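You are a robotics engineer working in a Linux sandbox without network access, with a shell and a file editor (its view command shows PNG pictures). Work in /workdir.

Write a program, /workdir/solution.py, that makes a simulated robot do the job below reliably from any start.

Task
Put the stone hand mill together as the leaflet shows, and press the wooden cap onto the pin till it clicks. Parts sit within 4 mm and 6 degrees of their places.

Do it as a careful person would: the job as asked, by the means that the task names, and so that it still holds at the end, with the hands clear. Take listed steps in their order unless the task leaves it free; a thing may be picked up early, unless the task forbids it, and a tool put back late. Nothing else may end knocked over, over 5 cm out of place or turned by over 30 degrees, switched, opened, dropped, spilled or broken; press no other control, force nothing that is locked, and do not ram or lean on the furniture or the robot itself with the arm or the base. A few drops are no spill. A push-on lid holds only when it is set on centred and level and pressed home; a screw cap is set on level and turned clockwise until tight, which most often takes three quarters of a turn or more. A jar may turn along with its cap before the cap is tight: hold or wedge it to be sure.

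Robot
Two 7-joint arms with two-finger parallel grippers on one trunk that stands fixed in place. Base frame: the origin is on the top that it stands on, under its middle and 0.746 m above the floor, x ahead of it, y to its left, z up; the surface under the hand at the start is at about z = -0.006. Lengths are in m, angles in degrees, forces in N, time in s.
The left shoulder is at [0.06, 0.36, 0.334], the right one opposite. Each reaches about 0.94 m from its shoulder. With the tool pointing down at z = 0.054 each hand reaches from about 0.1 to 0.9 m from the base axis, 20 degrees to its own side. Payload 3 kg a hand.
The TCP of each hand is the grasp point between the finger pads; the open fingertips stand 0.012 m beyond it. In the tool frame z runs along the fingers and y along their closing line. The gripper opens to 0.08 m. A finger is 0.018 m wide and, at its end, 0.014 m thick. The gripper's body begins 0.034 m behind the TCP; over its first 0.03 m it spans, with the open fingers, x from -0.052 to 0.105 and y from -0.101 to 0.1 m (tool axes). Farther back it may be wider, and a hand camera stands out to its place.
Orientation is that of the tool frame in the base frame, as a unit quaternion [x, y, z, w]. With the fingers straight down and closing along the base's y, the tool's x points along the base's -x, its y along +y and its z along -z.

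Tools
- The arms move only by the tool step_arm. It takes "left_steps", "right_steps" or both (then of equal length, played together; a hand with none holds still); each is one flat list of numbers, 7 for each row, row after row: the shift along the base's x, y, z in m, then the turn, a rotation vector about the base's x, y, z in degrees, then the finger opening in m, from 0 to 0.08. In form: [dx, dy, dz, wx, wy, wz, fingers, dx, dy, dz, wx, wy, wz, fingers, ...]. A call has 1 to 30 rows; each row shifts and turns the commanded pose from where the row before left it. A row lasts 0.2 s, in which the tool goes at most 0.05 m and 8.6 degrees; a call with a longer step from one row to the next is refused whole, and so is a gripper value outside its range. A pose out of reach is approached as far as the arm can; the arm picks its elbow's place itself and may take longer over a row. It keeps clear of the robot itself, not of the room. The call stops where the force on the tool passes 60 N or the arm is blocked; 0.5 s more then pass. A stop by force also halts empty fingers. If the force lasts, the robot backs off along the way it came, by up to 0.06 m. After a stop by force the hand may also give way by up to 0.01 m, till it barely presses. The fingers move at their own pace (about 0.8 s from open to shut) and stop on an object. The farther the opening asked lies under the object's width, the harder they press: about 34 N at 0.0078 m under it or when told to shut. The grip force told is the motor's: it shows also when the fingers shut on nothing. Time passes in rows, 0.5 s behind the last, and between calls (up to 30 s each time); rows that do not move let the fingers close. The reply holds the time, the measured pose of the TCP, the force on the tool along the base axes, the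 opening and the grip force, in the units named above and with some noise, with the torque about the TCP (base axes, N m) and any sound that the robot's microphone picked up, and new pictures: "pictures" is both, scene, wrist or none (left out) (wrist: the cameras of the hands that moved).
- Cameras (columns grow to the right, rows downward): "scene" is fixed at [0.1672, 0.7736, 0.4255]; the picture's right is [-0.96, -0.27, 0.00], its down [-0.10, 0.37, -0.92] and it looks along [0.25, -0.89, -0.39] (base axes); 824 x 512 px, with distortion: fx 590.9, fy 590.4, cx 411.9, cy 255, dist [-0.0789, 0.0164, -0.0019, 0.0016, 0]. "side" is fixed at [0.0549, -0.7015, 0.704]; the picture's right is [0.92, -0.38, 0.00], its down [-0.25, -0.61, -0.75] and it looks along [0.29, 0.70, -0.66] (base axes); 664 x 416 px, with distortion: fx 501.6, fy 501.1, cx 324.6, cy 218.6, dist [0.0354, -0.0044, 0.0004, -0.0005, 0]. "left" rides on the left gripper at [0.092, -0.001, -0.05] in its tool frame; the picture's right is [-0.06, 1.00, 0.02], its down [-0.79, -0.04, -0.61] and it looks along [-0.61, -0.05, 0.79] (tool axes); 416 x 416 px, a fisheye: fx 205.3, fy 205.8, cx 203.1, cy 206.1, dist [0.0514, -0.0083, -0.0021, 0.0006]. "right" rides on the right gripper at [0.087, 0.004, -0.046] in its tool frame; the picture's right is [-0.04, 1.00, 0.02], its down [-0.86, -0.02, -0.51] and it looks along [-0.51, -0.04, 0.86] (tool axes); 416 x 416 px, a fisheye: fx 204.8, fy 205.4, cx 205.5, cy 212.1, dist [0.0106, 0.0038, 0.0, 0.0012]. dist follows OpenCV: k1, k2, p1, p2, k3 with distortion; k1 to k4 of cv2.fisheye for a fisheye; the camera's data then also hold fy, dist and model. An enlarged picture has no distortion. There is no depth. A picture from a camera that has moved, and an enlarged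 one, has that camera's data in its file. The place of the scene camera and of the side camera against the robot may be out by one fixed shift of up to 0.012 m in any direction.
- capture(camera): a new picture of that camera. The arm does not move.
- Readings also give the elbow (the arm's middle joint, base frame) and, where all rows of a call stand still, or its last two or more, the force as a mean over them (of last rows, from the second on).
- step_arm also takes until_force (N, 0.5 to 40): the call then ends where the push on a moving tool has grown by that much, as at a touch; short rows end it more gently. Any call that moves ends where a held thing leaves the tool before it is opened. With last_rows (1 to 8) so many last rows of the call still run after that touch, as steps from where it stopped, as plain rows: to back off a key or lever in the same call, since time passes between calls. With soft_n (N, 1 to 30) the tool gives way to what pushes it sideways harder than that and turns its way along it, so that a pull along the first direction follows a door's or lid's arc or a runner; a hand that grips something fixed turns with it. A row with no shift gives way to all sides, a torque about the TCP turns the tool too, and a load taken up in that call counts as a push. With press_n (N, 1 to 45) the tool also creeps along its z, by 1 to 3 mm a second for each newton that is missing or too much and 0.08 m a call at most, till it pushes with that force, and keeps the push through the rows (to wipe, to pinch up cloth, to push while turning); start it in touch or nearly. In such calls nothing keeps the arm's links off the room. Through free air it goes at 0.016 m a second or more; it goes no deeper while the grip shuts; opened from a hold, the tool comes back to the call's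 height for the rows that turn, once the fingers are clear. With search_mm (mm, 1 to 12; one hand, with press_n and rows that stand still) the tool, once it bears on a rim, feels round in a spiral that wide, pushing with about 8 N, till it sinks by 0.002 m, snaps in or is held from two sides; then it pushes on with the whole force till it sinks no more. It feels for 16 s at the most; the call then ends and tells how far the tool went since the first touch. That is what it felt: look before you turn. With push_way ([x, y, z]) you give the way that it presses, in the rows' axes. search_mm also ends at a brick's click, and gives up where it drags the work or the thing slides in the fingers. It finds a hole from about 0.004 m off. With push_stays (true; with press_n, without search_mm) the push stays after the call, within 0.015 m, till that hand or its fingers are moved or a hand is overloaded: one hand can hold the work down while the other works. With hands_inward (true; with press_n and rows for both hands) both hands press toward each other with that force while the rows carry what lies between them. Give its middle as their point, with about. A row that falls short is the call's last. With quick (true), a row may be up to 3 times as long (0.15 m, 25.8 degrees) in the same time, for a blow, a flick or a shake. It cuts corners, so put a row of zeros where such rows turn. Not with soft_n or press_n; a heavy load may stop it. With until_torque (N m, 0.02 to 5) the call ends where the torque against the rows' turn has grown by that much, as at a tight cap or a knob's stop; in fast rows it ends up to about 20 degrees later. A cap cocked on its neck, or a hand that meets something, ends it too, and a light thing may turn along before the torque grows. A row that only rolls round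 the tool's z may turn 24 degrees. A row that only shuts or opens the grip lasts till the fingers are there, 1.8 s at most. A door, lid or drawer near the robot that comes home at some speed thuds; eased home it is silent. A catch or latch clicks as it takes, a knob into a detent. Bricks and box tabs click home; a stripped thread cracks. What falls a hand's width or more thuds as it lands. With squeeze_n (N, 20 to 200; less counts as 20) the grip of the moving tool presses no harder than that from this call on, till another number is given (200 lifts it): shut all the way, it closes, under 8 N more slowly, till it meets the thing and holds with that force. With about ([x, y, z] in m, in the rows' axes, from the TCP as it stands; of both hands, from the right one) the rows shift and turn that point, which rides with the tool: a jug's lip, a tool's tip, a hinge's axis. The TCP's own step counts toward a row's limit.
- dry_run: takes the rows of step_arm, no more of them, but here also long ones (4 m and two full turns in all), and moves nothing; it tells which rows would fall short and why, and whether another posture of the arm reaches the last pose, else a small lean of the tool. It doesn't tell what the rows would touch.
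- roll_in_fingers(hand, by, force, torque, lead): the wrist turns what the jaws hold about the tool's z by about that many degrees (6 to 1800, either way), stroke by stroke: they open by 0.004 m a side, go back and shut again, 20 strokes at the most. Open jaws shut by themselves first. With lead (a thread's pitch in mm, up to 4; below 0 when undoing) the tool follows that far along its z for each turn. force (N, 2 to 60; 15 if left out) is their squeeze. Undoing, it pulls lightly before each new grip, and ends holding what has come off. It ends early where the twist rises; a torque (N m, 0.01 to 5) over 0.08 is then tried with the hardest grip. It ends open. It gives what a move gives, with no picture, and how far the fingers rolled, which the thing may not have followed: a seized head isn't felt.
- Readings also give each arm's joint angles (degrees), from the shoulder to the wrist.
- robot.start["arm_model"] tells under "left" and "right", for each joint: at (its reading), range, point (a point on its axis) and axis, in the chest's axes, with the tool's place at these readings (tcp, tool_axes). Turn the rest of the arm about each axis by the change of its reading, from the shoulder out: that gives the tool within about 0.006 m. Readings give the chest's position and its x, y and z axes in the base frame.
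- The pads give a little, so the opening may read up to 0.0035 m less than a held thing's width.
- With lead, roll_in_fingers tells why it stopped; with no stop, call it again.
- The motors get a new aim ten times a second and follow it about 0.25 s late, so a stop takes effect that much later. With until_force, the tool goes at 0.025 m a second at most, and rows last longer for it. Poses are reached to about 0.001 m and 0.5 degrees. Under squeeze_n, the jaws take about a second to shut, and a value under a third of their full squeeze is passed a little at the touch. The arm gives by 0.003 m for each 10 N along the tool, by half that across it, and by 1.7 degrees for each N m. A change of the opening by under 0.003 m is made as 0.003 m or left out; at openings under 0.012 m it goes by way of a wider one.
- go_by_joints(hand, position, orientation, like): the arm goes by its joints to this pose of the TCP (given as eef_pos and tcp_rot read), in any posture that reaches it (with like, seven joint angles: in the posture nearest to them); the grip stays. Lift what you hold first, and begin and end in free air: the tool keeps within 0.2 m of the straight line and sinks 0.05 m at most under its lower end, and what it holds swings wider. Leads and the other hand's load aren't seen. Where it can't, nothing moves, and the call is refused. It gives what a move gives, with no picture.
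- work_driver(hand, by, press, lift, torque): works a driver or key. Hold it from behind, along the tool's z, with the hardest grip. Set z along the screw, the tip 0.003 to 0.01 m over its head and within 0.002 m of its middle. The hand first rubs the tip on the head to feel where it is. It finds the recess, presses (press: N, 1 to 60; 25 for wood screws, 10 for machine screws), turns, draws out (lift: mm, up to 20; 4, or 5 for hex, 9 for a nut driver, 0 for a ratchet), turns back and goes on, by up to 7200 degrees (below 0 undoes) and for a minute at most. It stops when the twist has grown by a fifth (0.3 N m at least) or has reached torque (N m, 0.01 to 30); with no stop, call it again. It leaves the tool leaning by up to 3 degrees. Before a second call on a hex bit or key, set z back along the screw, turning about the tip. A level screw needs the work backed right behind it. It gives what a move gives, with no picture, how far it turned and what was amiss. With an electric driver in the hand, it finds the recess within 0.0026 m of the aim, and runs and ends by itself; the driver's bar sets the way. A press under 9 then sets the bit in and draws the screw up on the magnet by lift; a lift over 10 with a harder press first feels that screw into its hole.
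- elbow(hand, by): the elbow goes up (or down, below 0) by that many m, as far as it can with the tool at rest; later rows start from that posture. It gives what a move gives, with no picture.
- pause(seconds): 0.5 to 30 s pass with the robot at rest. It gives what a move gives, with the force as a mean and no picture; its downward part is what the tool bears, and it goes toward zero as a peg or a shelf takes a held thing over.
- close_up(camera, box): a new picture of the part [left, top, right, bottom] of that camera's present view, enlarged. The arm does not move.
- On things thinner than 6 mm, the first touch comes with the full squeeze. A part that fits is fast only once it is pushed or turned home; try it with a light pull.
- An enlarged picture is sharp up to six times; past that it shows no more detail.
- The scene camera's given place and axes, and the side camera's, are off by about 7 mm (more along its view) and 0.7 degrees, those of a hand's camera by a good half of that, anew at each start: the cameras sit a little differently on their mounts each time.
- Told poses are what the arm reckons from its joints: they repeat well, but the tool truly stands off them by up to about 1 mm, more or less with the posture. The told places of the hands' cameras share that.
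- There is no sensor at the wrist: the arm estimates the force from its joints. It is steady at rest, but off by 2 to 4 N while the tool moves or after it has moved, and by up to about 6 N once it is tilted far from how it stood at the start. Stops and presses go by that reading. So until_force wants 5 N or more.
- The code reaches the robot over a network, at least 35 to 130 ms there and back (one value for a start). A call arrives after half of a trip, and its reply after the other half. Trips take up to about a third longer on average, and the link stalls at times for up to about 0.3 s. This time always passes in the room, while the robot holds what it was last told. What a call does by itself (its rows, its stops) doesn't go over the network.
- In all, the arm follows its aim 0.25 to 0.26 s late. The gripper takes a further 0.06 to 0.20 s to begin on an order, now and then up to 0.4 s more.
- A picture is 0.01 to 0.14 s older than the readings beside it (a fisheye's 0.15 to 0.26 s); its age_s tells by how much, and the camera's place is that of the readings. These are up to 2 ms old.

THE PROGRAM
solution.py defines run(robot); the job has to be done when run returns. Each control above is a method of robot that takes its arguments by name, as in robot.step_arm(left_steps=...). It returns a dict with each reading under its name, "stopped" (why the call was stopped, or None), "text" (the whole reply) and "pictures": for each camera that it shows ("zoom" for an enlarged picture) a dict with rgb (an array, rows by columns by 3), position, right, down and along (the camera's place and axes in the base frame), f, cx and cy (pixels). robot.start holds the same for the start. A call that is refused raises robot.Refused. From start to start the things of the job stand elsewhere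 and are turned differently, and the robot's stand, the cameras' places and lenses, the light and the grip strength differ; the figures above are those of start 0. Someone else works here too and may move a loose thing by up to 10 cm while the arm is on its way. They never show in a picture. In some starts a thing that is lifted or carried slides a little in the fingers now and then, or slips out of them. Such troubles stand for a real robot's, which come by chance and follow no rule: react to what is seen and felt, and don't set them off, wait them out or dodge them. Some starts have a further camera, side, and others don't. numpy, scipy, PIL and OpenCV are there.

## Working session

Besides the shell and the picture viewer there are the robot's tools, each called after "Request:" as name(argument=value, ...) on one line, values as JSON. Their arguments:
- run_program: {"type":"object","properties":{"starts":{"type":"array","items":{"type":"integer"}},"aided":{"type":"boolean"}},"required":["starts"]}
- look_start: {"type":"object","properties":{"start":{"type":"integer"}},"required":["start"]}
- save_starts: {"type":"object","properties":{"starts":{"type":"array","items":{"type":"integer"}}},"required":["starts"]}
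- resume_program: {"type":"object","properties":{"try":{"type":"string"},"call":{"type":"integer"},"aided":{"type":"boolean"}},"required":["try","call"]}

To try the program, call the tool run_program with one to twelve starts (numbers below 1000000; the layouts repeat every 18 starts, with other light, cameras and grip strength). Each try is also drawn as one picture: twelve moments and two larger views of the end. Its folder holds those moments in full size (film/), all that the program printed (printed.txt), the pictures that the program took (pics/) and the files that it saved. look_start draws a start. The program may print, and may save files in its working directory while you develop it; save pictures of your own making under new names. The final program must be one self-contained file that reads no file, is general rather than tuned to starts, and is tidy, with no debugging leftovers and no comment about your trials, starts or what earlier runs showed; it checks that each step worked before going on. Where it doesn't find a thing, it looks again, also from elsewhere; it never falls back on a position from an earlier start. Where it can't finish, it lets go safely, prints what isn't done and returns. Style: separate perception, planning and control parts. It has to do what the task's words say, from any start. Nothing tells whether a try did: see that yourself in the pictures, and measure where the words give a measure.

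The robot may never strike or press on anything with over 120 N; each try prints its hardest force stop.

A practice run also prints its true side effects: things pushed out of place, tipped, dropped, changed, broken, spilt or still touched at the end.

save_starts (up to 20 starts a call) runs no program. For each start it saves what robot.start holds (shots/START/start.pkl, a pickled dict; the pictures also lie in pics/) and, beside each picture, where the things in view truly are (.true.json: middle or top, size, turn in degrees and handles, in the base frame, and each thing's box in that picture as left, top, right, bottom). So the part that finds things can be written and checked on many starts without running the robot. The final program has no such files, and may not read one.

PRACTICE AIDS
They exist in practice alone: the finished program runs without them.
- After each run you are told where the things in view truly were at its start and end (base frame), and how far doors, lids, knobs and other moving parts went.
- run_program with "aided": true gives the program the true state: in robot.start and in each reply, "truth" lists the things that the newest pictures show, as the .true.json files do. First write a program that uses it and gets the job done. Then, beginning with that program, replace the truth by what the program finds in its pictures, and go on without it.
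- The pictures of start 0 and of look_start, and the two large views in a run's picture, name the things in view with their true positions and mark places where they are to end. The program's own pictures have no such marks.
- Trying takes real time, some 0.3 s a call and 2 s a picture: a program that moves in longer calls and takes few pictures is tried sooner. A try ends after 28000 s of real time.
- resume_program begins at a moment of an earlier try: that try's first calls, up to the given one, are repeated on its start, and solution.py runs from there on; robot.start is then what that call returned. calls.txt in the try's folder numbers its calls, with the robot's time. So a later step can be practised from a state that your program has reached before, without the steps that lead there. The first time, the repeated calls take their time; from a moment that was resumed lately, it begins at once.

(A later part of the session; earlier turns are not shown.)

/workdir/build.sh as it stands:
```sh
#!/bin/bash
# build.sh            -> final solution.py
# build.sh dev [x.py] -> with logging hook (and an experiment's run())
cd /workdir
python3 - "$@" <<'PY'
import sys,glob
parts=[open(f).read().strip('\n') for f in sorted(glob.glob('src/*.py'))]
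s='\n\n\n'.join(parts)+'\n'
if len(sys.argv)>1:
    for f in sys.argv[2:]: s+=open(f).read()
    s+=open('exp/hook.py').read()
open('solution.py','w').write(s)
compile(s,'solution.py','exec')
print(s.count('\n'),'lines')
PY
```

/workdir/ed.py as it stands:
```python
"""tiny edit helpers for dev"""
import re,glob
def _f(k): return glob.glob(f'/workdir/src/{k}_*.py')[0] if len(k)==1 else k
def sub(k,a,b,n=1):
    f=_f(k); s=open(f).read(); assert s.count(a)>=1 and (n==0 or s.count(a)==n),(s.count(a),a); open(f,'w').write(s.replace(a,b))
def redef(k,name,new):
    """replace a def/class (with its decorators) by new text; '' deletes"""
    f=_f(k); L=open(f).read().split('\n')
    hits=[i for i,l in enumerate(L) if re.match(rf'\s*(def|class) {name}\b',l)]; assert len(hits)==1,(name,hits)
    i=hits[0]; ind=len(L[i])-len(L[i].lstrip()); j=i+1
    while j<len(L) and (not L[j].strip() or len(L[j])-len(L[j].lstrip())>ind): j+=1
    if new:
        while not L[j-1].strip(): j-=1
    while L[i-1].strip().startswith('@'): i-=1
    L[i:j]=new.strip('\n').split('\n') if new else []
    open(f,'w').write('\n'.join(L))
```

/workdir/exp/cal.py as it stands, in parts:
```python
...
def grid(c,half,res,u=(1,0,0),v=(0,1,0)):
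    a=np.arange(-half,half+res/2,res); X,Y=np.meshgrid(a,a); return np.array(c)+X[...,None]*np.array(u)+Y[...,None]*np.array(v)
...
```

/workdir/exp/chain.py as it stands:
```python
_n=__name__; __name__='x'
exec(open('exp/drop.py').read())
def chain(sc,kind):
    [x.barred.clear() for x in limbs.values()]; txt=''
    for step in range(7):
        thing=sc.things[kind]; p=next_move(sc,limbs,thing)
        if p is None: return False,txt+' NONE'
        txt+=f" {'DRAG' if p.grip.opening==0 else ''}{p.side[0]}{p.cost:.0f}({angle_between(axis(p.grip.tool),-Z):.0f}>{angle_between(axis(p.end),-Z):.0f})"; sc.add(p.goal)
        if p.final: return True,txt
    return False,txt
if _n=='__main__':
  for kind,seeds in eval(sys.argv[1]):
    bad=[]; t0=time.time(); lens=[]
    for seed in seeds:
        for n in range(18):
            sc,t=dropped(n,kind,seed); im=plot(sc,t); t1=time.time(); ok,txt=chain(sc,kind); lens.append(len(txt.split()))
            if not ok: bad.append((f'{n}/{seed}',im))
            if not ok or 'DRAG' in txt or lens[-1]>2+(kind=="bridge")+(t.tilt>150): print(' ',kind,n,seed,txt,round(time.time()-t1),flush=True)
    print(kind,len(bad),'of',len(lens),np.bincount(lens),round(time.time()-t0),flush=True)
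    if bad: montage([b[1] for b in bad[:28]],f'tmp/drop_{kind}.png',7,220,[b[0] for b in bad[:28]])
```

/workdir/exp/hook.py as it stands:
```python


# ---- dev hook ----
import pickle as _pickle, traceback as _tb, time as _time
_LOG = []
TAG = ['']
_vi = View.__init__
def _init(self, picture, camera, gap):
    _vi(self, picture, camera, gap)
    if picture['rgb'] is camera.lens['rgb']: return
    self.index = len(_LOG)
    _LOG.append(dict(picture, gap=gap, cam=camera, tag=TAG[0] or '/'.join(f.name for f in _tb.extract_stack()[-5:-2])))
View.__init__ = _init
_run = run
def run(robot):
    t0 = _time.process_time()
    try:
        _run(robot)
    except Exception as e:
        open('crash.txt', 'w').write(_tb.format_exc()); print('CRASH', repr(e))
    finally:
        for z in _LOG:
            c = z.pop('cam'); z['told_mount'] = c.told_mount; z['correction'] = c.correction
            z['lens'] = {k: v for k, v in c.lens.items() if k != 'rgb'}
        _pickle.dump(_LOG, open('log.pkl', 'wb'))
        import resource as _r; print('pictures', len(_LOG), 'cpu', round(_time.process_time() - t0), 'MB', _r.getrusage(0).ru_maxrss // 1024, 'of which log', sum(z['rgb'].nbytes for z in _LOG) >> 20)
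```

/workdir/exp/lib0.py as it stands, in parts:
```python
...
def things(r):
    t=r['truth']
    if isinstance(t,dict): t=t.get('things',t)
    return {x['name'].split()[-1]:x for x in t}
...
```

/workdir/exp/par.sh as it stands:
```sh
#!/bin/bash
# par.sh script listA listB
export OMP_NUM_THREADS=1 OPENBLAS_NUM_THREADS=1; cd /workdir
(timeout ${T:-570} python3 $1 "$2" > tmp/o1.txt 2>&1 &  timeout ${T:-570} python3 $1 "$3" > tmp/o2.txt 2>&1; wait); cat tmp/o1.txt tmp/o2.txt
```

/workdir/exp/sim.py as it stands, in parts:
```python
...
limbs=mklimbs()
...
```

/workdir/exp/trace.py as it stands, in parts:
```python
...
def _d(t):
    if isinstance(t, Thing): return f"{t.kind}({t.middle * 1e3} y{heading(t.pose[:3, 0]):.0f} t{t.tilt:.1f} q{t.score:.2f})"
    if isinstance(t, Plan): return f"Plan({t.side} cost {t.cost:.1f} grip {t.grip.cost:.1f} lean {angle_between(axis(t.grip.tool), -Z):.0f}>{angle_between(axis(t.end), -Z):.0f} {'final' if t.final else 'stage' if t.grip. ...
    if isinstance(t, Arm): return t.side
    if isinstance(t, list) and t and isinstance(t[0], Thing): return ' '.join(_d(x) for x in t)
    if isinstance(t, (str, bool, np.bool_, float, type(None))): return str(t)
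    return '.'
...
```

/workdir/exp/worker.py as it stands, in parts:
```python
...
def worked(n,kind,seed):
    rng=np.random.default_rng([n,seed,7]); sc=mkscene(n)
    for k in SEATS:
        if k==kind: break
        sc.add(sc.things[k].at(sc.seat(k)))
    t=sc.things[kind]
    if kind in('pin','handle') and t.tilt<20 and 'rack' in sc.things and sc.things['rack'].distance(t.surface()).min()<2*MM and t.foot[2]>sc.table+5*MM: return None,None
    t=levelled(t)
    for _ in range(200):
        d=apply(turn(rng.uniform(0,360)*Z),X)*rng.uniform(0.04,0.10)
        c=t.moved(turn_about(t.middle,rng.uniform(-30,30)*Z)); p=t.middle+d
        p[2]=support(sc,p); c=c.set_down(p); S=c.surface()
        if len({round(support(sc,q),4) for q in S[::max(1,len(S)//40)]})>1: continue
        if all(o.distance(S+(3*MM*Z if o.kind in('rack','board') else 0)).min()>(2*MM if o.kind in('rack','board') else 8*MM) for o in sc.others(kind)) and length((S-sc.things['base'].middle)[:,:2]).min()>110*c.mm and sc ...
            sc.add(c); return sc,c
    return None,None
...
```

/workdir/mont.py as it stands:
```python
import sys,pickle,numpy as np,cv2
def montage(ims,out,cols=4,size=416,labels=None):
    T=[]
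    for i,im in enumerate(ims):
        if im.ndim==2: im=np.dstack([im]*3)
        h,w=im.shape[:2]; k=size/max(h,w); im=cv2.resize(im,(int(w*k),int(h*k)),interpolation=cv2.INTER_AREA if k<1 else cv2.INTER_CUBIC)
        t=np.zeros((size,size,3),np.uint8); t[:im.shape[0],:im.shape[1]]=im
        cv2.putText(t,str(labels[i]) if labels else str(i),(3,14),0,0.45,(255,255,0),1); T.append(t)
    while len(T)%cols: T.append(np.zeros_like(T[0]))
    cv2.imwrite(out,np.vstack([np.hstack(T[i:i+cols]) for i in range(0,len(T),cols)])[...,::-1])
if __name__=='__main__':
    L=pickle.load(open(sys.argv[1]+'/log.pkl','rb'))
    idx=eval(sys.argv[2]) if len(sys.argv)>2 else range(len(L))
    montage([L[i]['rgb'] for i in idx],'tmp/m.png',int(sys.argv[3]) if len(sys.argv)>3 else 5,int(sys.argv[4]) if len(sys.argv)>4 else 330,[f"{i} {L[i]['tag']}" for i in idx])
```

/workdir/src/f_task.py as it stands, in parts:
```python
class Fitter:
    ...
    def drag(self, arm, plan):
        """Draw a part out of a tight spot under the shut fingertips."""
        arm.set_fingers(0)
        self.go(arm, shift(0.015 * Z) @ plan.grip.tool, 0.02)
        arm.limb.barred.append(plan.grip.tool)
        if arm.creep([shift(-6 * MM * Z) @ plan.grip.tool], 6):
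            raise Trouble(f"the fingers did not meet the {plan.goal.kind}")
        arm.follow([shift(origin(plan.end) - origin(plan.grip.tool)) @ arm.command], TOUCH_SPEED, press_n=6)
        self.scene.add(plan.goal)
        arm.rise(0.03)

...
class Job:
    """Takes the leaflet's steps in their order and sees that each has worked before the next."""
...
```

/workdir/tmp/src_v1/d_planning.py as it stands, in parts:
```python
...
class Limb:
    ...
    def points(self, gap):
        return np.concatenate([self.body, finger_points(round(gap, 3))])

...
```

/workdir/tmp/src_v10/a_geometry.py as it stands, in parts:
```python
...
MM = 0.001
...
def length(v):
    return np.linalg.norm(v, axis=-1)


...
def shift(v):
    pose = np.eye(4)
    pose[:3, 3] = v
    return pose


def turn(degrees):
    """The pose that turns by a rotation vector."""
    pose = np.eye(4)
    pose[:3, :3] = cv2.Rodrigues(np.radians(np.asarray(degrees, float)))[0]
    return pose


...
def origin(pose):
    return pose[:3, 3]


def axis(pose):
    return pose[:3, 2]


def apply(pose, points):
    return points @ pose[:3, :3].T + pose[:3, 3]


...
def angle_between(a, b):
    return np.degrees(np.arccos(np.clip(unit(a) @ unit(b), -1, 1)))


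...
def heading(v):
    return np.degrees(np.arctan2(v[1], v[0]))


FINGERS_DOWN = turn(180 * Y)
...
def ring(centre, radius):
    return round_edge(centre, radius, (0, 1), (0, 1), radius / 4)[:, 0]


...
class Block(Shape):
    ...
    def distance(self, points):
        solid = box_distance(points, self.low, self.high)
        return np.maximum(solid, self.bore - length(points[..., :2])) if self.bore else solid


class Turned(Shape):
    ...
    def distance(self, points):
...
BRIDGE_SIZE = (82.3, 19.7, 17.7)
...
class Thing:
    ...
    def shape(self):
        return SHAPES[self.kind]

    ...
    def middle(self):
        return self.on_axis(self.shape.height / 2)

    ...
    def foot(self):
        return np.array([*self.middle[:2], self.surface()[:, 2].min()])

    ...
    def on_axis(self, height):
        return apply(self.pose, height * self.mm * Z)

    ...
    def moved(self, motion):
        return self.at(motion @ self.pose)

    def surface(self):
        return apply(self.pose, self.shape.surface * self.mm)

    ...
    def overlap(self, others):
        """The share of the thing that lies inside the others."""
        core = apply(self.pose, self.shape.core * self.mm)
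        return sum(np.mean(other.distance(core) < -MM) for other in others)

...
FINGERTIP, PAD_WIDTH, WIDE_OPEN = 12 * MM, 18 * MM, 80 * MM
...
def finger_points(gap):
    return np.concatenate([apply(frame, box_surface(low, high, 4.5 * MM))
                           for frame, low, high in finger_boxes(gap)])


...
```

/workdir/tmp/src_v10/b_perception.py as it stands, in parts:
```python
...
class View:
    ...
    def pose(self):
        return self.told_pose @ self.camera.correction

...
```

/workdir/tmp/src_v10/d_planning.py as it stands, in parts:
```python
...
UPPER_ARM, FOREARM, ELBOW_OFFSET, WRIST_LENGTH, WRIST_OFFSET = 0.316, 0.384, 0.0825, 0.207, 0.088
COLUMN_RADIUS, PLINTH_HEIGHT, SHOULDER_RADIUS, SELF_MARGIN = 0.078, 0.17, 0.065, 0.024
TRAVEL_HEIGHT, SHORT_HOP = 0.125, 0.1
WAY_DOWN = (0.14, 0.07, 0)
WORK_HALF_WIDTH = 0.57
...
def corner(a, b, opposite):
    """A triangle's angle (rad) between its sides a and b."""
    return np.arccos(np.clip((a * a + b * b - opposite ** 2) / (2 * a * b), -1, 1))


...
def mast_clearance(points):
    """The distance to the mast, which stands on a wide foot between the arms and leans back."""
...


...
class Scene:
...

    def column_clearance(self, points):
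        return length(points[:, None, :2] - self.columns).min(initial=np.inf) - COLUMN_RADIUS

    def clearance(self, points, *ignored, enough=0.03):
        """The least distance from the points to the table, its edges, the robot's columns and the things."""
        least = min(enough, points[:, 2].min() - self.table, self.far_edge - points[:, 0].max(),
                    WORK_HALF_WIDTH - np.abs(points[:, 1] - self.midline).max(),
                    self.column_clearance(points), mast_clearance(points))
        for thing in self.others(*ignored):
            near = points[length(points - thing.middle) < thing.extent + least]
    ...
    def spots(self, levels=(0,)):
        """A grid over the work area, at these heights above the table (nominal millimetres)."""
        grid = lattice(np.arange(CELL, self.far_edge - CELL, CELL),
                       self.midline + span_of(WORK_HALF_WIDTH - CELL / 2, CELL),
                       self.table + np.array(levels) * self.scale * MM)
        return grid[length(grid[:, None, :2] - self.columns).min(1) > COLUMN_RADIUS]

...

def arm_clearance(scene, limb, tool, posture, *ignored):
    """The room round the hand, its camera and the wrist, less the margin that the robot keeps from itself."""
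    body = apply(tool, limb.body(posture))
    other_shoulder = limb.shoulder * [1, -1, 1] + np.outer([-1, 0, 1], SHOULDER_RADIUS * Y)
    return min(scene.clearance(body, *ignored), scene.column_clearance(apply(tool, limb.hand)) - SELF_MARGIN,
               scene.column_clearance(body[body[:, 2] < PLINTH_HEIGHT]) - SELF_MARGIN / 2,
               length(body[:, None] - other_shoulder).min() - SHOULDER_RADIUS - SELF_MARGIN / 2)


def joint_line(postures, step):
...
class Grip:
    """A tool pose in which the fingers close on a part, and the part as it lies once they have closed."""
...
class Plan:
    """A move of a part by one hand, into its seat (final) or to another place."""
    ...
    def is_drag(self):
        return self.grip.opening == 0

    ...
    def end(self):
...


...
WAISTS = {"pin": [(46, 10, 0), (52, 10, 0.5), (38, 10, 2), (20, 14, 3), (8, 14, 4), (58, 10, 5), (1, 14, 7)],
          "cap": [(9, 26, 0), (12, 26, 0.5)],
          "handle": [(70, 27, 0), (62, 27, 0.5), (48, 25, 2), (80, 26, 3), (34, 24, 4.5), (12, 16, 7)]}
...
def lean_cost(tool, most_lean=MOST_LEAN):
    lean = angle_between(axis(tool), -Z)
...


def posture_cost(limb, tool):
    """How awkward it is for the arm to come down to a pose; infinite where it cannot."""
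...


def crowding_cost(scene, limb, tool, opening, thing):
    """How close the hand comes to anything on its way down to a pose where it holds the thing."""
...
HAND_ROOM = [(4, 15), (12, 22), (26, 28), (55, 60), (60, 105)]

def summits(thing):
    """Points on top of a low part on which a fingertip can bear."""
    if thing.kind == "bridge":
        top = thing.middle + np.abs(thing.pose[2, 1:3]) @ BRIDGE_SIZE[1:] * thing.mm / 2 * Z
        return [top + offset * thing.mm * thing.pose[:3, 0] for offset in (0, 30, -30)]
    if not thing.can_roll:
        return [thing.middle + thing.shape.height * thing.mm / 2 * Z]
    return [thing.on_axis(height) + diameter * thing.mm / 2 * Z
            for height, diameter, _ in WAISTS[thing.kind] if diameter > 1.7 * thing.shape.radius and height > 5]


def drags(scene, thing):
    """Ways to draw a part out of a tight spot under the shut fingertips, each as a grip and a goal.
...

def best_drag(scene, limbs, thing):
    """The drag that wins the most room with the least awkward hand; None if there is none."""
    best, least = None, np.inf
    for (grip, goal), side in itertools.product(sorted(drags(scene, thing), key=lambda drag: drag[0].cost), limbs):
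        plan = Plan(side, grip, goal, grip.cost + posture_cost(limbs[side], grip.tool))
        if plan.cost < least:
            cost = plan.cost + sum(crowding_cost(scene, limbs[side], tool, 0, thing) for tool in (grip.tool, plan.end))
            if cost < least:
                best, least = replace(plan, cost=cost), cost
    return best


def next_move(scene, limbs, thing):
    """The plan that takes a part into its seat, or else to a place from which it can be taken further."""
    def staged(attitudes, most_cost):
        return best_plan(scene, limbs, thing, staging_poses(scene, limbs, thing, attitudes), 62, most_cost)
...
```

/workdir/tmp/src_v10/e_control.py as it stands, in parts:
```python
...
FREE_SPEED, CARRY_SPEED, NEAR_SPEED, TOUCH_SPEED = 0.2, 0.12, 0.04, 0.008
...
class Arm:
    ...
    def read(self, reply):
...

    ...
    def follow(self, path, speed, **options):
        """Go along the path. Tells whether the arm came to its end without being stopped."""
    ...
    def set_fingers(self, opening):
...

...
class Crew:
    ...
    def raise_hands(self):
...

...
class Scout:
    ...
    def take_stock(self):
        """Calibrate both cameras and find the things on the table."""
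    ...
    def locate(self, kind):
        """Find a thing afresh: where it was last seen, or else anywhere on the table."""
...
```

```bash
cd /workdir && cat runs/050_start136/printed.txt | tail; ls runs/050_start136/pics | tail -30 | tr '\n' ' '; cat exp/pics.py
```

```text
Trouble: there is no way to take hold of the pin.
Trouble: there is no way to take hold of the pin.
Trouble: there is no way to take hold of the pin.
Trouble: there is no way to take hold of the pin.
Trouble: there is no way to take hold of the pin.
Not done: the pin is not home.
Not done: the stone is not home.
Not done: the bridge is not home.
Not done: the cap is not home.
Not done: the handle is not home.
561_zoom.json 561_zoom.png 564_zoom.json 564_zoom.png 567_zoom.json 567_zoom.png 572_zoom.json 572_zoom.png 577_zoom.json 577_zoom.png 581_zoom.json 581_zoom.png 588_zoom.json 588_zoom.png 591_zoom.json 591_zoom.png 594_zoom.json 594_zoom.png 598_zoom.json 598_zoom.png 602_zoom.json 602_zoom.png 605_zoom.json 605_zoom.png 612_zoom.json 612_zoom.png 615_zoom.json 615_zoom.png 618_zoom.json 618_zoom.png # python3 exp/pics.py RUN first last [cols size] -> tmp/m.png
import sys,glob,os,cv2; sys.path.insert(0,'/workdir')
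from mont import montage
F=sorted((int(os.path.basename(f).split('_')[0]),f) for f in glob.glob(f'/workdir/runs/{sys.argv[1]}/pics/*.png'))
F=[(n,f) for n,f in F if int(sys.argv[2])<=n<=int(sys.argv[3])]
montage([cv2.imread(f)[...,::-1].copy() for n,f in F],'/workdir/tmp/m.png',int(sys.argv[4]),int(sys.argv[5]),[str(n) for n,f in F])
```

View /workdir/runs/050_start136/film.png

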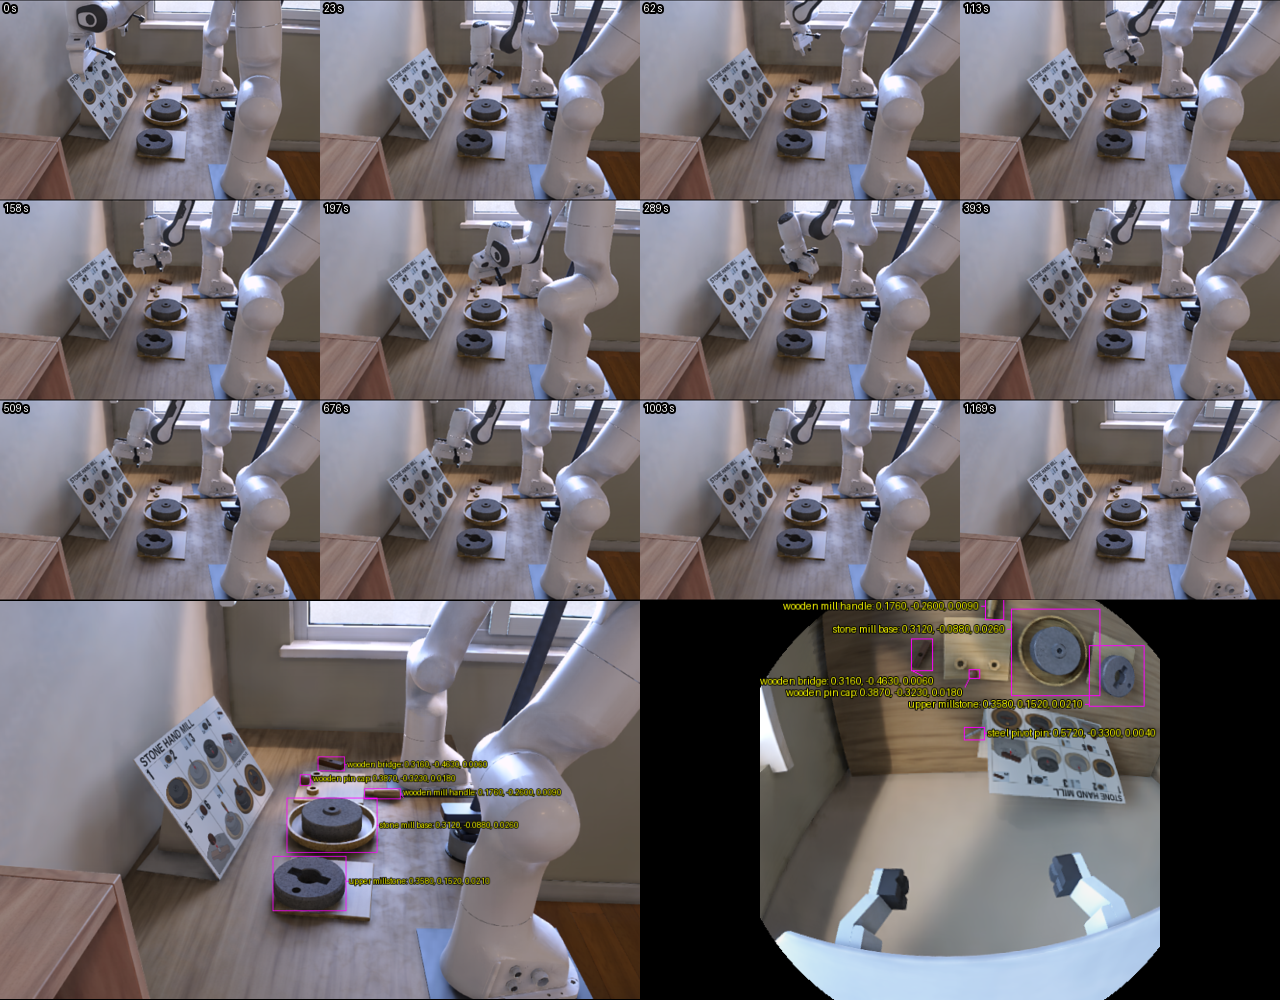

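```bash
cd /workdir && cat tmp/c3.py; echo ------; cat tmp/c4.py; echo -----; cat exp/dropper.py; cat tmp/drops.py; cat exp/mock.py
```

```text
_m=__name__; __name__='x'
exec(open('exp/stuck.py').read())
sc=load('045_start118'); t=sc.things['cap']; L=sc.things['leaflet']
print(to_local(L.pose,t.middle), heading(L.pose[:3,0]), heading(axis(t.pose)), sc.far_edge)
D=list(drags(sc,t)); print(len(D))
out=[]
for lean in (0,30,42,50,60,-30,-42,-50,-60):
    best=[]
    for yaw in range(0,360,10):
        tool=shift(summits(t)[0])@turn(yaw*Z)@on_fingertips(lean)
        f=min(sc.clearance(apply(shift(h*Z)@tool,finger_points(0)),t.kind,enough=6*MM) for h in (0,0.015,0.04))
        for sd,l in limbs.items():
            q,s=l.stance(tool,WAY_DOWN)
            if s==np.inf: continue
            a=arm_clearance(sc,l,tool,q,t.kind)
            best.append((round(min(f-MM,a-5*MM)*1e3,1),round(f*1e3,1),round(a*1e3,1),yaw,sd,round(s,1)))
    print(lean,[tuple(map(str,b)) for b in sorted(best,reverse=True)[:2]])
------
_m=__name__; __name__='x'
exec(open('exp/stuck.py').read())
def rolled(n,kind,seed):
    # a part that rolled from near its pick place till it met something
    rng=np.random.default_rng([n,seed,7]); sc,t=dropped(n,kind,seed)
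    p=t.foot.copy(); p[2]=sc.table; way=apply(turn(rng.uniform(0,360)*Z),X)
    if any(o.distance(t.set_down(p).surface()).min()<-MM for o in sc.others(kind)): return None
    for d in np.arange(0,0.3,0.002):
        c=t.set_down(p+d*way); S=c.surface()
        if abs(c.middle[1]-sc.midline)>0.5 or c.middle[0]<0.05: return None
        hit={o.kind:o.distance(S).min() for o in sc.others(kind)}; hit['col']=sc.column_clearance(S); hit['mast']=length(S[:,:2]).min()-0.05
        k=min(hit,key=hit.get)
        if hit[k]<0.002:
            if k not in('col','mast','leaflet'): return None
            sc.add(c); return sc,c,k
cnt=0
for seed in eval(sys.argv[1]):
  for n in range(18):
    for kind in ('pin','cap','handle','bridge'):
        r=rolled(n,kind,seed)
        if not r: continue
        sc,t,k=r
        if anygrip(sc,t): print(k,'grip'); continue
        p=best_drag(sc,limbs,t); print(k,'none' if p is None else f'drag{round(angle_between(axis(p.grip.tool),-Z))}',flush=True)
-----


# ---- dev: let parts fall near the mill ----
_go = Fitter.go; _DONE = set()
def _dropgo(self, arm, goal, sink):
    k = arm.load and arm.load.kind
    if k in DROPS and k not in _DONE and any(f.name == 'insert' for f in _tb.extract_stack()):
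        _DONE.add(k); rng = np.random.default_rng(int(abs(goal[0, 3]) * 1e7)); goal = arm.pose if FROM_PICK else goal
        for _ in range(20):
            off = apply(turn(rng.uniform(0, 360) * Z), X) * rng.uniform(*DROPS[k])
            low = apply(goal, arm.carried())[:, 2].min()
            if self.crew.travel(arm, shift(off + (self.scene.free_height + 0.01 - low) * Z) @ turn_about(origin(goal), rng.normal(size=3) * 9) @ goal): break
        _say('DROP', k, off * 1e3); print('DROP', k, round(length(off) * 1e3))
        arm.load = None; arm.set_fingers(0.08); raise Trouble('dropped')
    _go(self, arm, goal, sink)
Fitter.go = _dropgo
_ds = Job.do_step; _LAST = []
def _step(self, kind):
    try: _ds(self, kind)
    except Trouble as t:
        _LAST.append(str(t))
        if len(_LAST) >= 2 and _LAST[-1] == _LAST[-2] and ('no way' in str(t) or 'not to be' in str(t)):
            _pickle.dump(({k: (t.pose, t.scale) for k, t in self.scene.things.items()}, self.scene.table, self.scene.scale, self.scene.midline), open('scene.pkl', 'wb'))
            raise RuntimeError('gave up')
        raise
Job.do_step = _step
FROM_PICK = True
DROPS = dict.fromkeys(['pin', 'bridge', 'cap', 'handle'], (0.02, 0.09))
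exec(open('exp/sim.py').read().split("if __name__")[0])
import traceback
class Fake:
    class Refused(Exception): pass
    def __init__(s,n,W):
        s.start=pickle.load(open(f'shots/{n}/start.pkl','rb')); s.W=W; s.L=mklimbs(); s.notes=[]; s.pics=0; s.calls=0
        s.q={k:np.array(s.start[k+'_joint angles']) for k in s.L}; s.T={k:s.L[k].tool(s.q[k]) for k in s.L}; s.gap={k:0.08 for k in s.L}; s.held={}
    def note(s,t):
        t=t+'@'+'/'.join(f.name for f in traceback.extract_stack() if f.name in('grasp','insert','set_down','park','survey','calibrate','close_views','press_cap','release','raise_hands','find_base'))
        if t not in s.notes: s.notes.append(t)
    def reply(s,stopped=None,text=''):
        r=dict(stopped=stopped,text=text,clock=0); s.calls+=1
        for k in s.L: r.update({k+'_eef_pos':origin(s.T[k]).copy(),k+'_tcp_rot':Rotation.from_matrix(s.T[k][:3,:3]).as_quat(),k+'_finger_gap':s.gap[k],k+'_wrist_force':[0,0,0],k+'_joint angles':s.q[k]})
        return r
    def put(s,k,q):
        l=s.L[k]; s.q[k]=q; s.T[k]=T=l.tool(q)
        if k in s.held: s.W.add(s.held[k].moved(T))
        P=apply(T,l.body(q))
        for o in s.W.others():
            near=P[length(P-o.middle)<o.extent]
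            if len(near) and o.distance(near).min()<0.001: s.note(f'{k[0]} hits {o.kind}')
        if s.W.clearance(P,*s.W.things)<-0.005: s.note(f'{k[0]} edge')
        if abs(swivel(l,q))>25: s.note(f'{k[0]} swivel')
        R=np.array(model[k]['range'])
        if ((q<R[:,0])|(q>R[:,1])).any(): s.note(f'{k[0]} limit{np.flatnonzero((q<R[:,0])|(q>R[:,1]))+1}')
    def step_arm(s,**a):
        k='left' if 'left_steps' in a else 'right'; rows=np.reshape(a[k+'_steps'],(-1,7)); T=s.T[k]
        assert len(rows)<=30 and length(rows[:,:3]).max()<=0.05 and length(rows[:,3:6]).max()<=8.6 and 0<=rows[0,6]<=0.08
        for i,r in enumerate(rows):
            T=shift(r[:3])@turn_about(origin(T),r[3:6])@T
            if i%4==3 or i==len(rows)-1: s.put(k,s.L[k].settle(T,s.q[k],False))
        g=rows[-1,6]
        if g==0 and k not in s.held and s.gap[k]>0:
            o=min((s.W.things[x] for x in SEATS),key=lambda o:o.distance(origin(T)[None])[0])
            s.gap[k]=0
            if o.distance(origin(T)[None])[0]<0.015: s.held[k]=EXPECT[0].moved(inverse(T)); s.gap[k]=EXPECT[1]
        elif g>0:
            h=s.held.pop(k,None); s.gap[k]=g
            if h and h.kind=='bridge' and s.W.is_over_bed(s.W.things['bridge']): s.W.add(s.W.things['bridge'].moved(shift(-0.0035*Z)))
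        if 'until_force' in a and s.gap[k]==0: return s.reply('force','heard: snap')
        return s.reply()
    def go_by_joints(s,hand,position,orientation,like):
        for q in joint_line([s.q[hand],np.array(like)],4): s.put(hand,q)
        return s.reply()
    def pause(s,seconds): return s.reply()
    def pic(s,k):
        s.pics+=1; P=s.T[k]@s.L[k].camera.told_mount
        return dict(S0['pictures'][k],position=origin(P),right=P[:3,0],down=P[:3,1],along=P[:3,2])
    def capture(s,camera): return dict(pictures={camera:s.pic(camera)})
    def close_up(s,camera,box): return dict(pictures={'zoom':s.pic(camera)})
EXPECT=[None,0]; _pick=Fitter.grasp
def _pk(self,arm,thing,grip): EXPECT[:]=grip.held,grip.width; STEPS.append(thing.kind[0]+arm.side[0].upper()); return _pick(self,arm,thing,grip)
Fitter.grasp=_pk
_lo=lookout
def lookout(scene,limb,entry,load,gap):
    p=_lo(scene,limb,entry,load,gap); v=limb.camera.preview(p,gap)
    STEPS[-1]+=f"({length((origin(p)-origin(entry))[:2])*1e3:.0f}:"+','.join(f"{v.shows(landmarks(scene.things[n],load.kind),[load.moved(p),*scene.others(n)]).mean():.1f}" for n in TAKERS[load.kind])+')'
    return p
def true(kind,views=None):
    t=W.things[kind]
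    if views is not None and sum(len(visible_outline(t,v,W.others(kind))[0])>=8 for v in views)<min(2,max(len(views),1)): return replace(t,score=0)
    return replace(t,score=0.8)
overview=lambda v,s:[true('base'),true('leaflet')]
calibrate=lambda cam,v,c,r,k:W.things['base'].on_axis(BED_HEIGHT)[2]
measure_base=lambda f,v:true('base')
find_board=lambda v,sp,s,o:[true(k) for k in('board','rack') if k in W.things]
candidates=lambda kind,sc,sp,v,o=(),count=1:[t for t in [true(kind,v)] if t.score]
identify=refine=lambda g,v,o:true(g.kind,v)
track=find_held=lambda t,v,o:true(t.kind,[v])
def trial(n,world):
    global W,STEPS; W=world; STEPS=[]; f=Fake(n,W); t0=time.time(); out=[]
    globals()['print']=lambda *a,**k:out.append(' '.join(map(str,a)))
    try: run(f)
    except Exception: out.append(traceback.format_exc()[-700:])
    del globals()['print']
    return f"{' '.join(STEPS)} | {' '.join(out)} | {f.notes} {f.pics}p {f.calls}c {time.time()-t0:.0f}s"
if __name__=='__main__' and len(sys.argv)>1:
    for n in eval(sys.argv[1]): print(n,trial(n,mkscene(n)),flush=True)
```

```bash
cd /workdir && rm -rf tmp/src_v10b && cp -r src tmp/src_v10b && cat > tmp/ed9.py <<'EOF'
exec(open('ed.py').read())
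redef('d','mast_clearance','''
def mast_distance(points):
    """The distances to the mast, which stands on a wide foot between the arms and leans back."""
    radius = np.interp(points[:, 2], (0.1, 0.15), (0.08, 0.02 + SELF_MARGIN))
    return length(points[:, :2] + np.outer(points[:, 2], (0.15, 0))) - radius
''')
sub('d','''    def column_clearance(self, points):
        return length(points[:, None, :2] - self.columns).min(initial=np.inf) - COLUMN_RADIUS

    def clearance(self, points, *ignored, enough=0.03):
        """The least distance from the points to the table, its edges, the robot's columns and the things."""
        least = min(enough, points[:, 2].min() - self.table, self.far_edge - points[:, 0].max(),
                    WORK_HALF_WIDTH - np.abs(points[:, 1] - self.midline).max(),
                    self.column_clearance(points), mast_clearance(points))
''','''    def column_distance(self, points):
        return np.minimum(*(np.hypot(points[:, 0] - x, points[:, 1] - y) for x, y in self.columns)) - COLUMN_RADIUS

    def leeway(self, points):
        """The distances from the points to the table's edges, the robot's columns and its mast."""
        return np.min([self.far_edge - points[:, 0], WORK_HALF_WIDTH - np.abs(points[:, 1] - self.midline),
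                       self.column_distance(points), mast_distance(points)], 0)

    def clearance(self, points, *ignored, enough=0.03):
        """The least distance from the points to the table, to what bounds it and to the things."""
        least = min(enough, points[:, 2].min() - self.table, self.leeway(points).min())
''')
sub('d','grid[length(grid[:, None, :2] - self.columns).min(1) > COLUMN_RADIUS]','grid[self.column_distance(grid) > 0]')
redef('d','arm_clearance','''
def arm_clearance(scene, limb, tool, posture, *ignored):
    """The room round the hand, its camera and the wrist, less the margin that the robot keeps from itself."""
    body = apply(tool, limb.body(posture))
    other_shoulder = limb.shoulder * [1, -1, 1] + np.outer([-1, 0, 1], SHOULDER_RADIUS * Y)
    return min(scene.clearance(body, *ignored), scene.column_distance(apply(tool, limb.hand)).min() - HAND_MARGIN,
               scene.column_distance(body[body[:, 2] < PLINTH_HEIGHT]).min(initial=np.inf) - SELF_MARGIN / 2,
               length(body[:, None] - other_shoulder).min() - SHOULDER_RADIUS - SELF_MARGIN / 2)
''')
sub('d','''COLUMN_RADIUS, PLINTH_HEIGHT, SHOULDER_RADIUS, SELF_MARGIN = 0.078, 0.17, 0.065, 0.024
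''','''COLUMN_RADIUS, PLINTH_HEIGHT, SHOULDER_RADIUS = 0.078, 0.17, 0.065
SELF_MARGIN, HAND_MARGIN = 0.024, 0.019
''')
sub('d','return self.grip.opening == 0','return self.grip.width == 0')
redef('d','summits','''
def summits(thing):
    """Points on top of a low part on which a fingertip can bear, each with its cost."""
    if thing.kind == "bridge":
        top = thing.middle + np.abs(thing.pose[2, 1:3]) @ BRIDGE_SIZE[1:] * thing.mm / 2 * Z
        return [(top + offset * thing.mm * thing.pose[:3, 0], abs(offset) / 30) for offset in (0, 33, -33)]
    if not thing.can_roll:
        top = thing.middle + thing.shape.height * thing.mm / 2 * Z
        return [(top, 0), *((point, 2) for point in ring(top, 5 * MM)[::5])]
    return [(thing.on_axis(height) + diameter * thing.mm / 2 * Z, 2 * thing.shape.radius - diameter)
            for height, diameter, _ in WAISTS[thing.kind] if height > 5]
''')
redef('d','drags','''
def touches(thing):
    """Ways to bear on a low part with the shut fingertips, or with one of the open ones; if leaning, with an edge."""
    for (summit, cost), yaw, lean, aside in itertools.product(summits(thing), range(0, 360, 15), (0, 18, 30), (0, 1, -1)):
        tip = np.array([PAD_WIDTH / 2 * (lean > 0), aside * (WIDE_OPEN / 2 + 7 * MM), FINGERTIP])
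        tool = shift(summit) @ turn(yaw * Z) @ FINGERS_DOWN @ turn(-lean * Y) @ shift(-tip)
        yield Grip(tool, thing, 0, abs(aside) * WIDE_OPEN, cost + 2 * abs(aside))


def pulls(scene, thing, flat):
    """Strokes of a flat fingertip, or of its edge, that win room round a part.

    Gives the cost, the start's offset, the part set back by its lag behind the finger, and the part at the end.
    One that rolls goes only half as far as the finger, which has to stop before it runs off."""
    def hindrance(offset):
        return np.mean(np.min([scene.leeway(room + offset), *(other.distance(room + offset) for other in others)], 0) < 0)

    others, outline = scene.others(thing.kind), thing.surface()[::7] * (X + Y) + thing.foot[2] * Z
    room = np.concatenate([outline + point * MM for height, radius in HAND_ROOM for point in ring(height * Z, radius)])
    ahead, before = heading(axis(thing.pose) if thing.can_roll else thing.pose[:3, 0]), hindrance(0 * Z)
    across, slack = thing.can_roll * apply(turn(ahead * Z), Y), PAD_WIDTH / 2 + MM if flat else 3 * MM
    for angle, lead in itertools.product(range(0, 360, 30), slack * np.array([-0.6, 0, 0.6] if thing.can_roll else [0])):
        way = apply(turn((ahead + angle) * Z), X)
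        lag = (way @ across) * across / 2
        stroke = min(0.04, (slack - lead) / max(length(lag), 0.01))
        goal, after = thing.moved(shift(stroke * (way - lag))), hindrance(stroke * (way - lag))
        if after < 0.95 * before and goal.overlap(others) < thing.overlap(others) + 0.002:
            yield 20 * after / before, lead * way, thing.moved(shift(-stroke * lag)), goal
''')
redef('d','best_drag','''
def best_drag(scene, limbs, thing):
    """The way to draw a part out of a tight spot that wins the most room with the least awkward hand, if any."""
    def awkwardness(side, tool, opening):
        cost = posture_cost(limbs[side], tool)
        return cost + crowding_cost(scene, limbs[side], tool, opening, thing) if cost < np.inf else cost

    strokes, plans = {flat: list(pulls(scene, thing, flat)) for flat in (True, False)}, []
    for side, touch in itertools.product(limbs, touches(thing)):
        cost = touch.cost + awkwardness(side, touch.tool, touch.opening)
        plans += [Plan(side, replace(touch, tool=shift(lead) @ touch.tool, held=held), goal, cost + extra)
                  for extra, lead, held, goal in strokes[lean_cost(touch.tool) < 0.1] if cost < np.inf]
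    return next((plan for plan in sorted(plans, key=lambda plan: plan.cost)
                 if all(awkwardness(plan.side, tool, plan.grip.opening) < np.inf for tool in (plan.grip.tool, plan.end))), None)
''')
sub('f','''        """Draw a part out of a tight spot under the shut fingertips."""
        arm.set_fingers(0)
''','''        """Draw a part out of a tight spot under a fingertip."""
        arm.set_fingers(plan.grip.opening)
''')
sub('f','''        arm.follow([shift(origin(plan.end) - origin(plan.grip.tool)) @ arm.command], TOUCH_SPEED, press_n=6)
''','''        end = shift(origin(plan.end) - origin(plan.grip.tool)) @ arm.command
        arm.follow([end], TOUCH_SPEED, press_n=6, push_way=[0, 0, -1])
''')
EOF
python3 tmp/ed9.py && sed -i 's/p.grip.opening==0/p.is_drag/' exp/chain.py && sed -i 's/sc.column_clearance(S)/sc.column_distance(S).min()/; s/mast_clearance(S)/mast_distance(S).min()/' exp/drop.py exp/worker.py tmp/c4.py && sed -i "s/'stage' if t.grip.opening else 'DRAG'/'stage' if t.grip.width else f'DRAG{t.grip.opening}'/" exp/trace.py
cat > tmp/w1.py <<'EOF'
__name__='y'
exec(open('exp/worker.py').read())
for n,seed in eval(sys.argv[1]):
    sc,t=worked(n,'cap',seed); t0=time.time(); p=best_drag(sc,limbs,t)
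    print(n,seed,round(length(t.middle[:2]-sc.columns[0])*1e3),p and (p.side,round(p.cost),p.grip.opening,round(angle_between(axis(p.grip.tool),-Z)),(p.goal.middle-t.middle)*1e3),round(time.time()-t0),flush=True)
EOF
exp/par.sh tmp/w1.py "[(8,0),(11,0),(1,1),(1,2),(1,3)]" "[(6,3),(8,3),(8,4),(11,4),(8,5)]"
```

```text
8 0 114 None 3
11 0 116 ('left', 17, 0.08, 30, array([18.4535, 35.489 ,  0.    ])) 4
1 1 109 None 3
1 2 163 ('left', 18, 0.08, 0, array([-9.7462, 38.7945,  0.    ])) 4
1 3 117 None 4
6 3 123 ('left', 16, 0.08, 30, array([39.9962,  0.5548,  0.    ])) 4
8 3 105 None 3
8 4 163 None 5
11 4 143 ('left', 11, 0.0, 30, array([39.0888, -8.4892,  0.    ])) 4
8 5 119 ('left', 18, 0.08, 30, array([39.9988, -0.3149,  0.    ])) 4
```

```bash
cd /workdir && cat > tmp/ed10.py <<'EOF'
exec(open('ed.py').read())
redef('d','touches','''
def touches(thing):
    """Ways to bear on a low part with the shut fingertips or one of the open ones: flat, by an edge or by a corner."""
    for lean, side in itertools.product([0 * Y, -18 * Y, -30 * Y, 30 * X - 33 * Y, -30 * X - 33 * Y], (0, 1, -1)):
        pose, opening = FINGERS_DOWN @ turn(lean), abs(side) * WIDE_OPEN
        tips = apply(pose, finger_points(opening)[finger_points(opening)[:, 1] * side >= 0])
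        tip = tips[tips[:, 2] < tips[:, 2].min() + 0.3 * MM].mean(0)
        for (summit, cost), yaw in itertools.product(summits(thing), range(0, 360, 15)):
            yield Grip(shift(summit) @ turn(yaw * Z) @ shift(-tip) @ pose, thing, 0, opening, cost + 2 * abs(side))
''')
EOF
python3 tmp/ed10.py; exp/par.sh tmp/w1.py "[(8,0),(11,0),(1,1),(1,2),(1,3)]" "[(6,3),(8,3),(8,4),(11,4),(8,5)]"
cat > exp/dragtest.py <<'EOF'


def run(robot):
    job = Job(robot); crew, scene = job.crew, job.scene
    crew.raise_hands(); job.scout.take_stock()
    for kind in ('cap', 'bridge', 'handle'):
        if scene.things[kind].is_tall: continue
        home = scene.things[kind].middle
        for lean, opening in ((30, 0), (30, 0.08), (45, 0.08), (0, 0.08), (18, 0.08)):
            thing = scene.things[kind]; others = scene.others(kind); best = None
            ahead = heading(axis(thing.pose)) if thing.can_roll else 0
            ways = [0.03 * apply(turn((ahead + a) * Z), X) for a in range(0, 360, 180 if thing.can_roll else 30)]
            ways = [w for w in ways if scene.clearance(thing.surface() + w + 3 * MM * Z, kind) > MM]
            ways.sort(key=lambda w: length(thing.middle + w - home - 0.01 * X))
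            for w in ways[:3]:
              for side, t in itertools.product(crew.limbs, touches(thing)):
                if t.opening != opening or abs(angle_between(axis(t.tool), -Z) - lean) > 3: continue
                c = t.cost + posture_cost(crew.limbs[side], t.tool)
                if best and c > best.cost or c == np.inf: continue
                c += crowding_cost(scene, crew.limbs[side], t.tool, opening, thing) + crowding_cost(scene, crew.limbs[side], shift(w) @ t.tool, opening, thing)
                if c < (best.cost if best else np.inf): best = Plan(side, t, thing.moved(shift(w)), c)
              if best: break
            if not best: print(kind, lean, opening, 'no plan'); continue
            try:
                job.fitter.drag(crew.arms[best.side], best); job.scout.locate(kind)
            except Trouble as t:
                print('trouble', t); crew.raise_hands(); job.scout.locate(kind)
            now = scene.things[kind]
            print(kind, lean, opening, 'tilt', round(thing.tilt), round(now.tilt), 'asked', (best.goal.middle - thing.middle) * 1e3, 'went', (now.middle - thing.middle) * 1e3)
EOF
./build.sh dev exp/trace.py exp/dragtest.py
```

```text
8 0 114 None 4
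11 0 116 ('left', 16, 0.08, 30, array([18.4535, 35.489 ,  0.    ])) 5
1 1 109 None 4
1 2 163 ('left', 18, 0.08, 0, array([-9.7462, 38.7945,  0.    ])) 6
1 3 117 None 5
6 3 123 ('left', 16, 0.08, 30, array([39.9962,  0.5548,  0.    ])) 5
8 3 105 None 4
8 4 163 None 6
11 4 143 ('left', 11, 0.0, 30, array([39.0888, -8.4892,  0.    ])) 5
8 5 119 ('left', 18, 0.08, 30, array([39.9988, -0.3149,  0.    ])) 5
2370 lines
```

Request:
run_program(starts=[11,30], aided=true)

```text
start 11: the program ran to its end; ended at 686 s after 359 calls; force stops 0; side effects: none; picture: runs/052_start11/film.png
truly, at the start (base frame, m): stone mill base middle [0.294, 0.01, 0.023], turned -90.0 degrees; steel pivot pin middle [0.416, -0.241, 0.037], turned -62.0 degrees; upper millstone middle [0.301, 0.272, 0.019], turned -49.0 degrees; wooden bridge middle [0.42, -0.405, 0.009], turned -91.0 degrees; wooden mill handle middle [0.356, -0.317, 0.051], turned 125.0 degrees; wooden pin cap middle [0.199, -0.291, 0.005], turned 81.0 degrees; hand mill leaflet middle [0.604, -0.012, 0.126], turned -90.0 degrees; beech socket board middle [0.356, -0.268, 0.006], turned -111.0 degrees; square beech board middle [0.296, 0.273, -0.002], turned -74.0 degrees
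truly, at the end (base frame, m): stone mill base middle [0.294, 0.01, 0.023], turned -90.0 degrees; steel pivot pin middle [0.417, -0.242, 0.037], turned -62.0 degrees; upper millstone middle [0.301, 0.272, 0.019], turned -49.0 degrees; wooden bridge middle [0.43, -0.404, 0.003], turned -100.0 degrees; wooden mill handle middle [0.357, -0.317, 0.051], turned 125.0 degrees; wooden pin cap middle [0.203, -0.285, 0.007], turned 52.0 degrees; beech socket board middle [0.357, -0.269, 0.006], turned -111.0 degrees; hand mill leaflet middle [0.604, -0.012, 0.126], turned -90.0 degrees
cap 30 0 tilt 2 3 asked [30.  0.  0.] went [-6.1 -1.9 -0.3]
cap 30 0.08 tilt 3 4 asked [30.  0.  0.] went [-6.2  3.9  0.5]
cap 45 0.08 tilt 4 1 asked [30.  0.  0.] went [28.9 -0.8 -0.4]
cap 0 0.08 tilt 1 1 asked [-26.  15.   0.] went [-24.8  13.1   0.2]
cap 18 0.08 tilt 1 88 asked [ 26. -15.   0.] went [12.1 -8.5  1.2]
trouble the fingers did not meet the bridge
bridge 30 0 tilt 15 180 asked [30.  0.  0.] went [ 9.7  1.2 -6.2]
bridge 30 0.08 tilt 180 180 asked [  0. -30.   0.] went [  0.3 -30.    0.2]
bridge 45 0.08 tilt 180 0 asked [ 0. 30.  0.] went [ 0.5 31.  -0. ]
bridge 0 0.08 tilt 0 0 asked [  0. -30.   0.] went [ -0.  -30.3  -0.2]
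bridge 18 0.08 tilt 0 1 asked [ 0. 30.  0.] went [ 0.2 29.8  0.1]
pictures 80 cpu 155 MB 372 of which log 35

start 30: the program ran to its end; ended at 820 s after 443 calls; force stops 0; side effects: none; picture: runs/052_start30/film.png
truly, at the start (base frame, m): stone mill base middle [0.32, 0.05, 0.023], turned -94.0 degrees; steel pivot pin middle [0.375, -0.118, 0.037], turned -109.0 degrees; upper millstone middle [0.337, 0.292, 0.02], turned -42.0 degrees; wooden bridge middle [0.476, -0.179, 0.004], turned 90.0 degrees; wooden mill handle middle [0.256, -0.312, 0.007], turned 176.0 degrees; wooden pin cap middle [0.436, -0.287, 0.006], turned 65.0 degrees; hand mill leaflet middle [0.584, 0.145, 0.128], turned -79.0 degrees; beech socket board middle [0.336, -0.166, 0.007], turned -84.0 degrees; square beech board middle [0.305, 0.302, 0.0], turned -103.0 degrees
truly, at the end (base frame, m): stone mill base middle [0.32, 0.05, 0.023], turned -94.0 degrees; steel pivot pin middle [0.375, -0.118, 0.037], turned -109.0 degrees; upper millstone middle [0.337, 0.292, 0.02], turned -42.0 degrees; wooden bridge middle [0.502, -0.179, 0.005], turned 88.0 degrees; wooden mill handle middle [0.273, -0.359, 0.006], turned 15.0 degrees; wooden pin cap middle [0.37, -0.333, 0.006], turned 68.0 degrees; beech socket board middle [0.336, -0.166, 0.007], turned -84.0 degrees
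trouble the fingers did not meet the cap
cap 30 0 tilt 1 1 asked [30.  0.  0.] went [-67.3 -45.6  -0.2]
cap 30 0.08 tilt 1 178 asked [26. 15.  0.] went [ 0.7  0.2 -5.4]
cap 45 0.08 no plan
cap 0 0.08 no plan
cap 18 0.08 no plan
bridge 30 0 tilt 0 0 asked [30.  0.  0.] went [30.2 -0.2  0.2]
bridge 30 0.08 tilt 0 91 asked [-30.   0.   0.] went [-8.8 -0.   0.5]
bridge 45 0.08 tilt 91 0 asked [-30.   0.   0.] went [-13.2  -0.1  -0.6]
bridge 0 0.08 tilt 0 91 asked [30.  0.  0.] went [17.   0.6  0.8]
bridge 18 0.08 tilt 91 91 asked [-30.   0.   0.] went [ 1.  -0.   0.1]
handle 30 0 tilt 86 86 asked [  1.3 -30.    0. ] went [10.1  1.6  0.2]
handle 30 0.08 tilt 86 86 asked [  3.7 -29.8   0. ] went [  3.3 -25.1  -0.3]
handle 45 0.08 tilt 86 86 asked [  3.8 -29.8   0. ] went [  3.1 -24.4   0.2]
handle 0 0.08 tilt 86 86 asked [-3.5 29.8  0. ] went [-3.1 30.  -0.1]
handle 18 0.08 tilt 86 86 asked [  3.6 -29.8   0. ] went [  3.1 -29.8  -0. ]
pictures 108 cpu 175 MB 368 of which log 44
```

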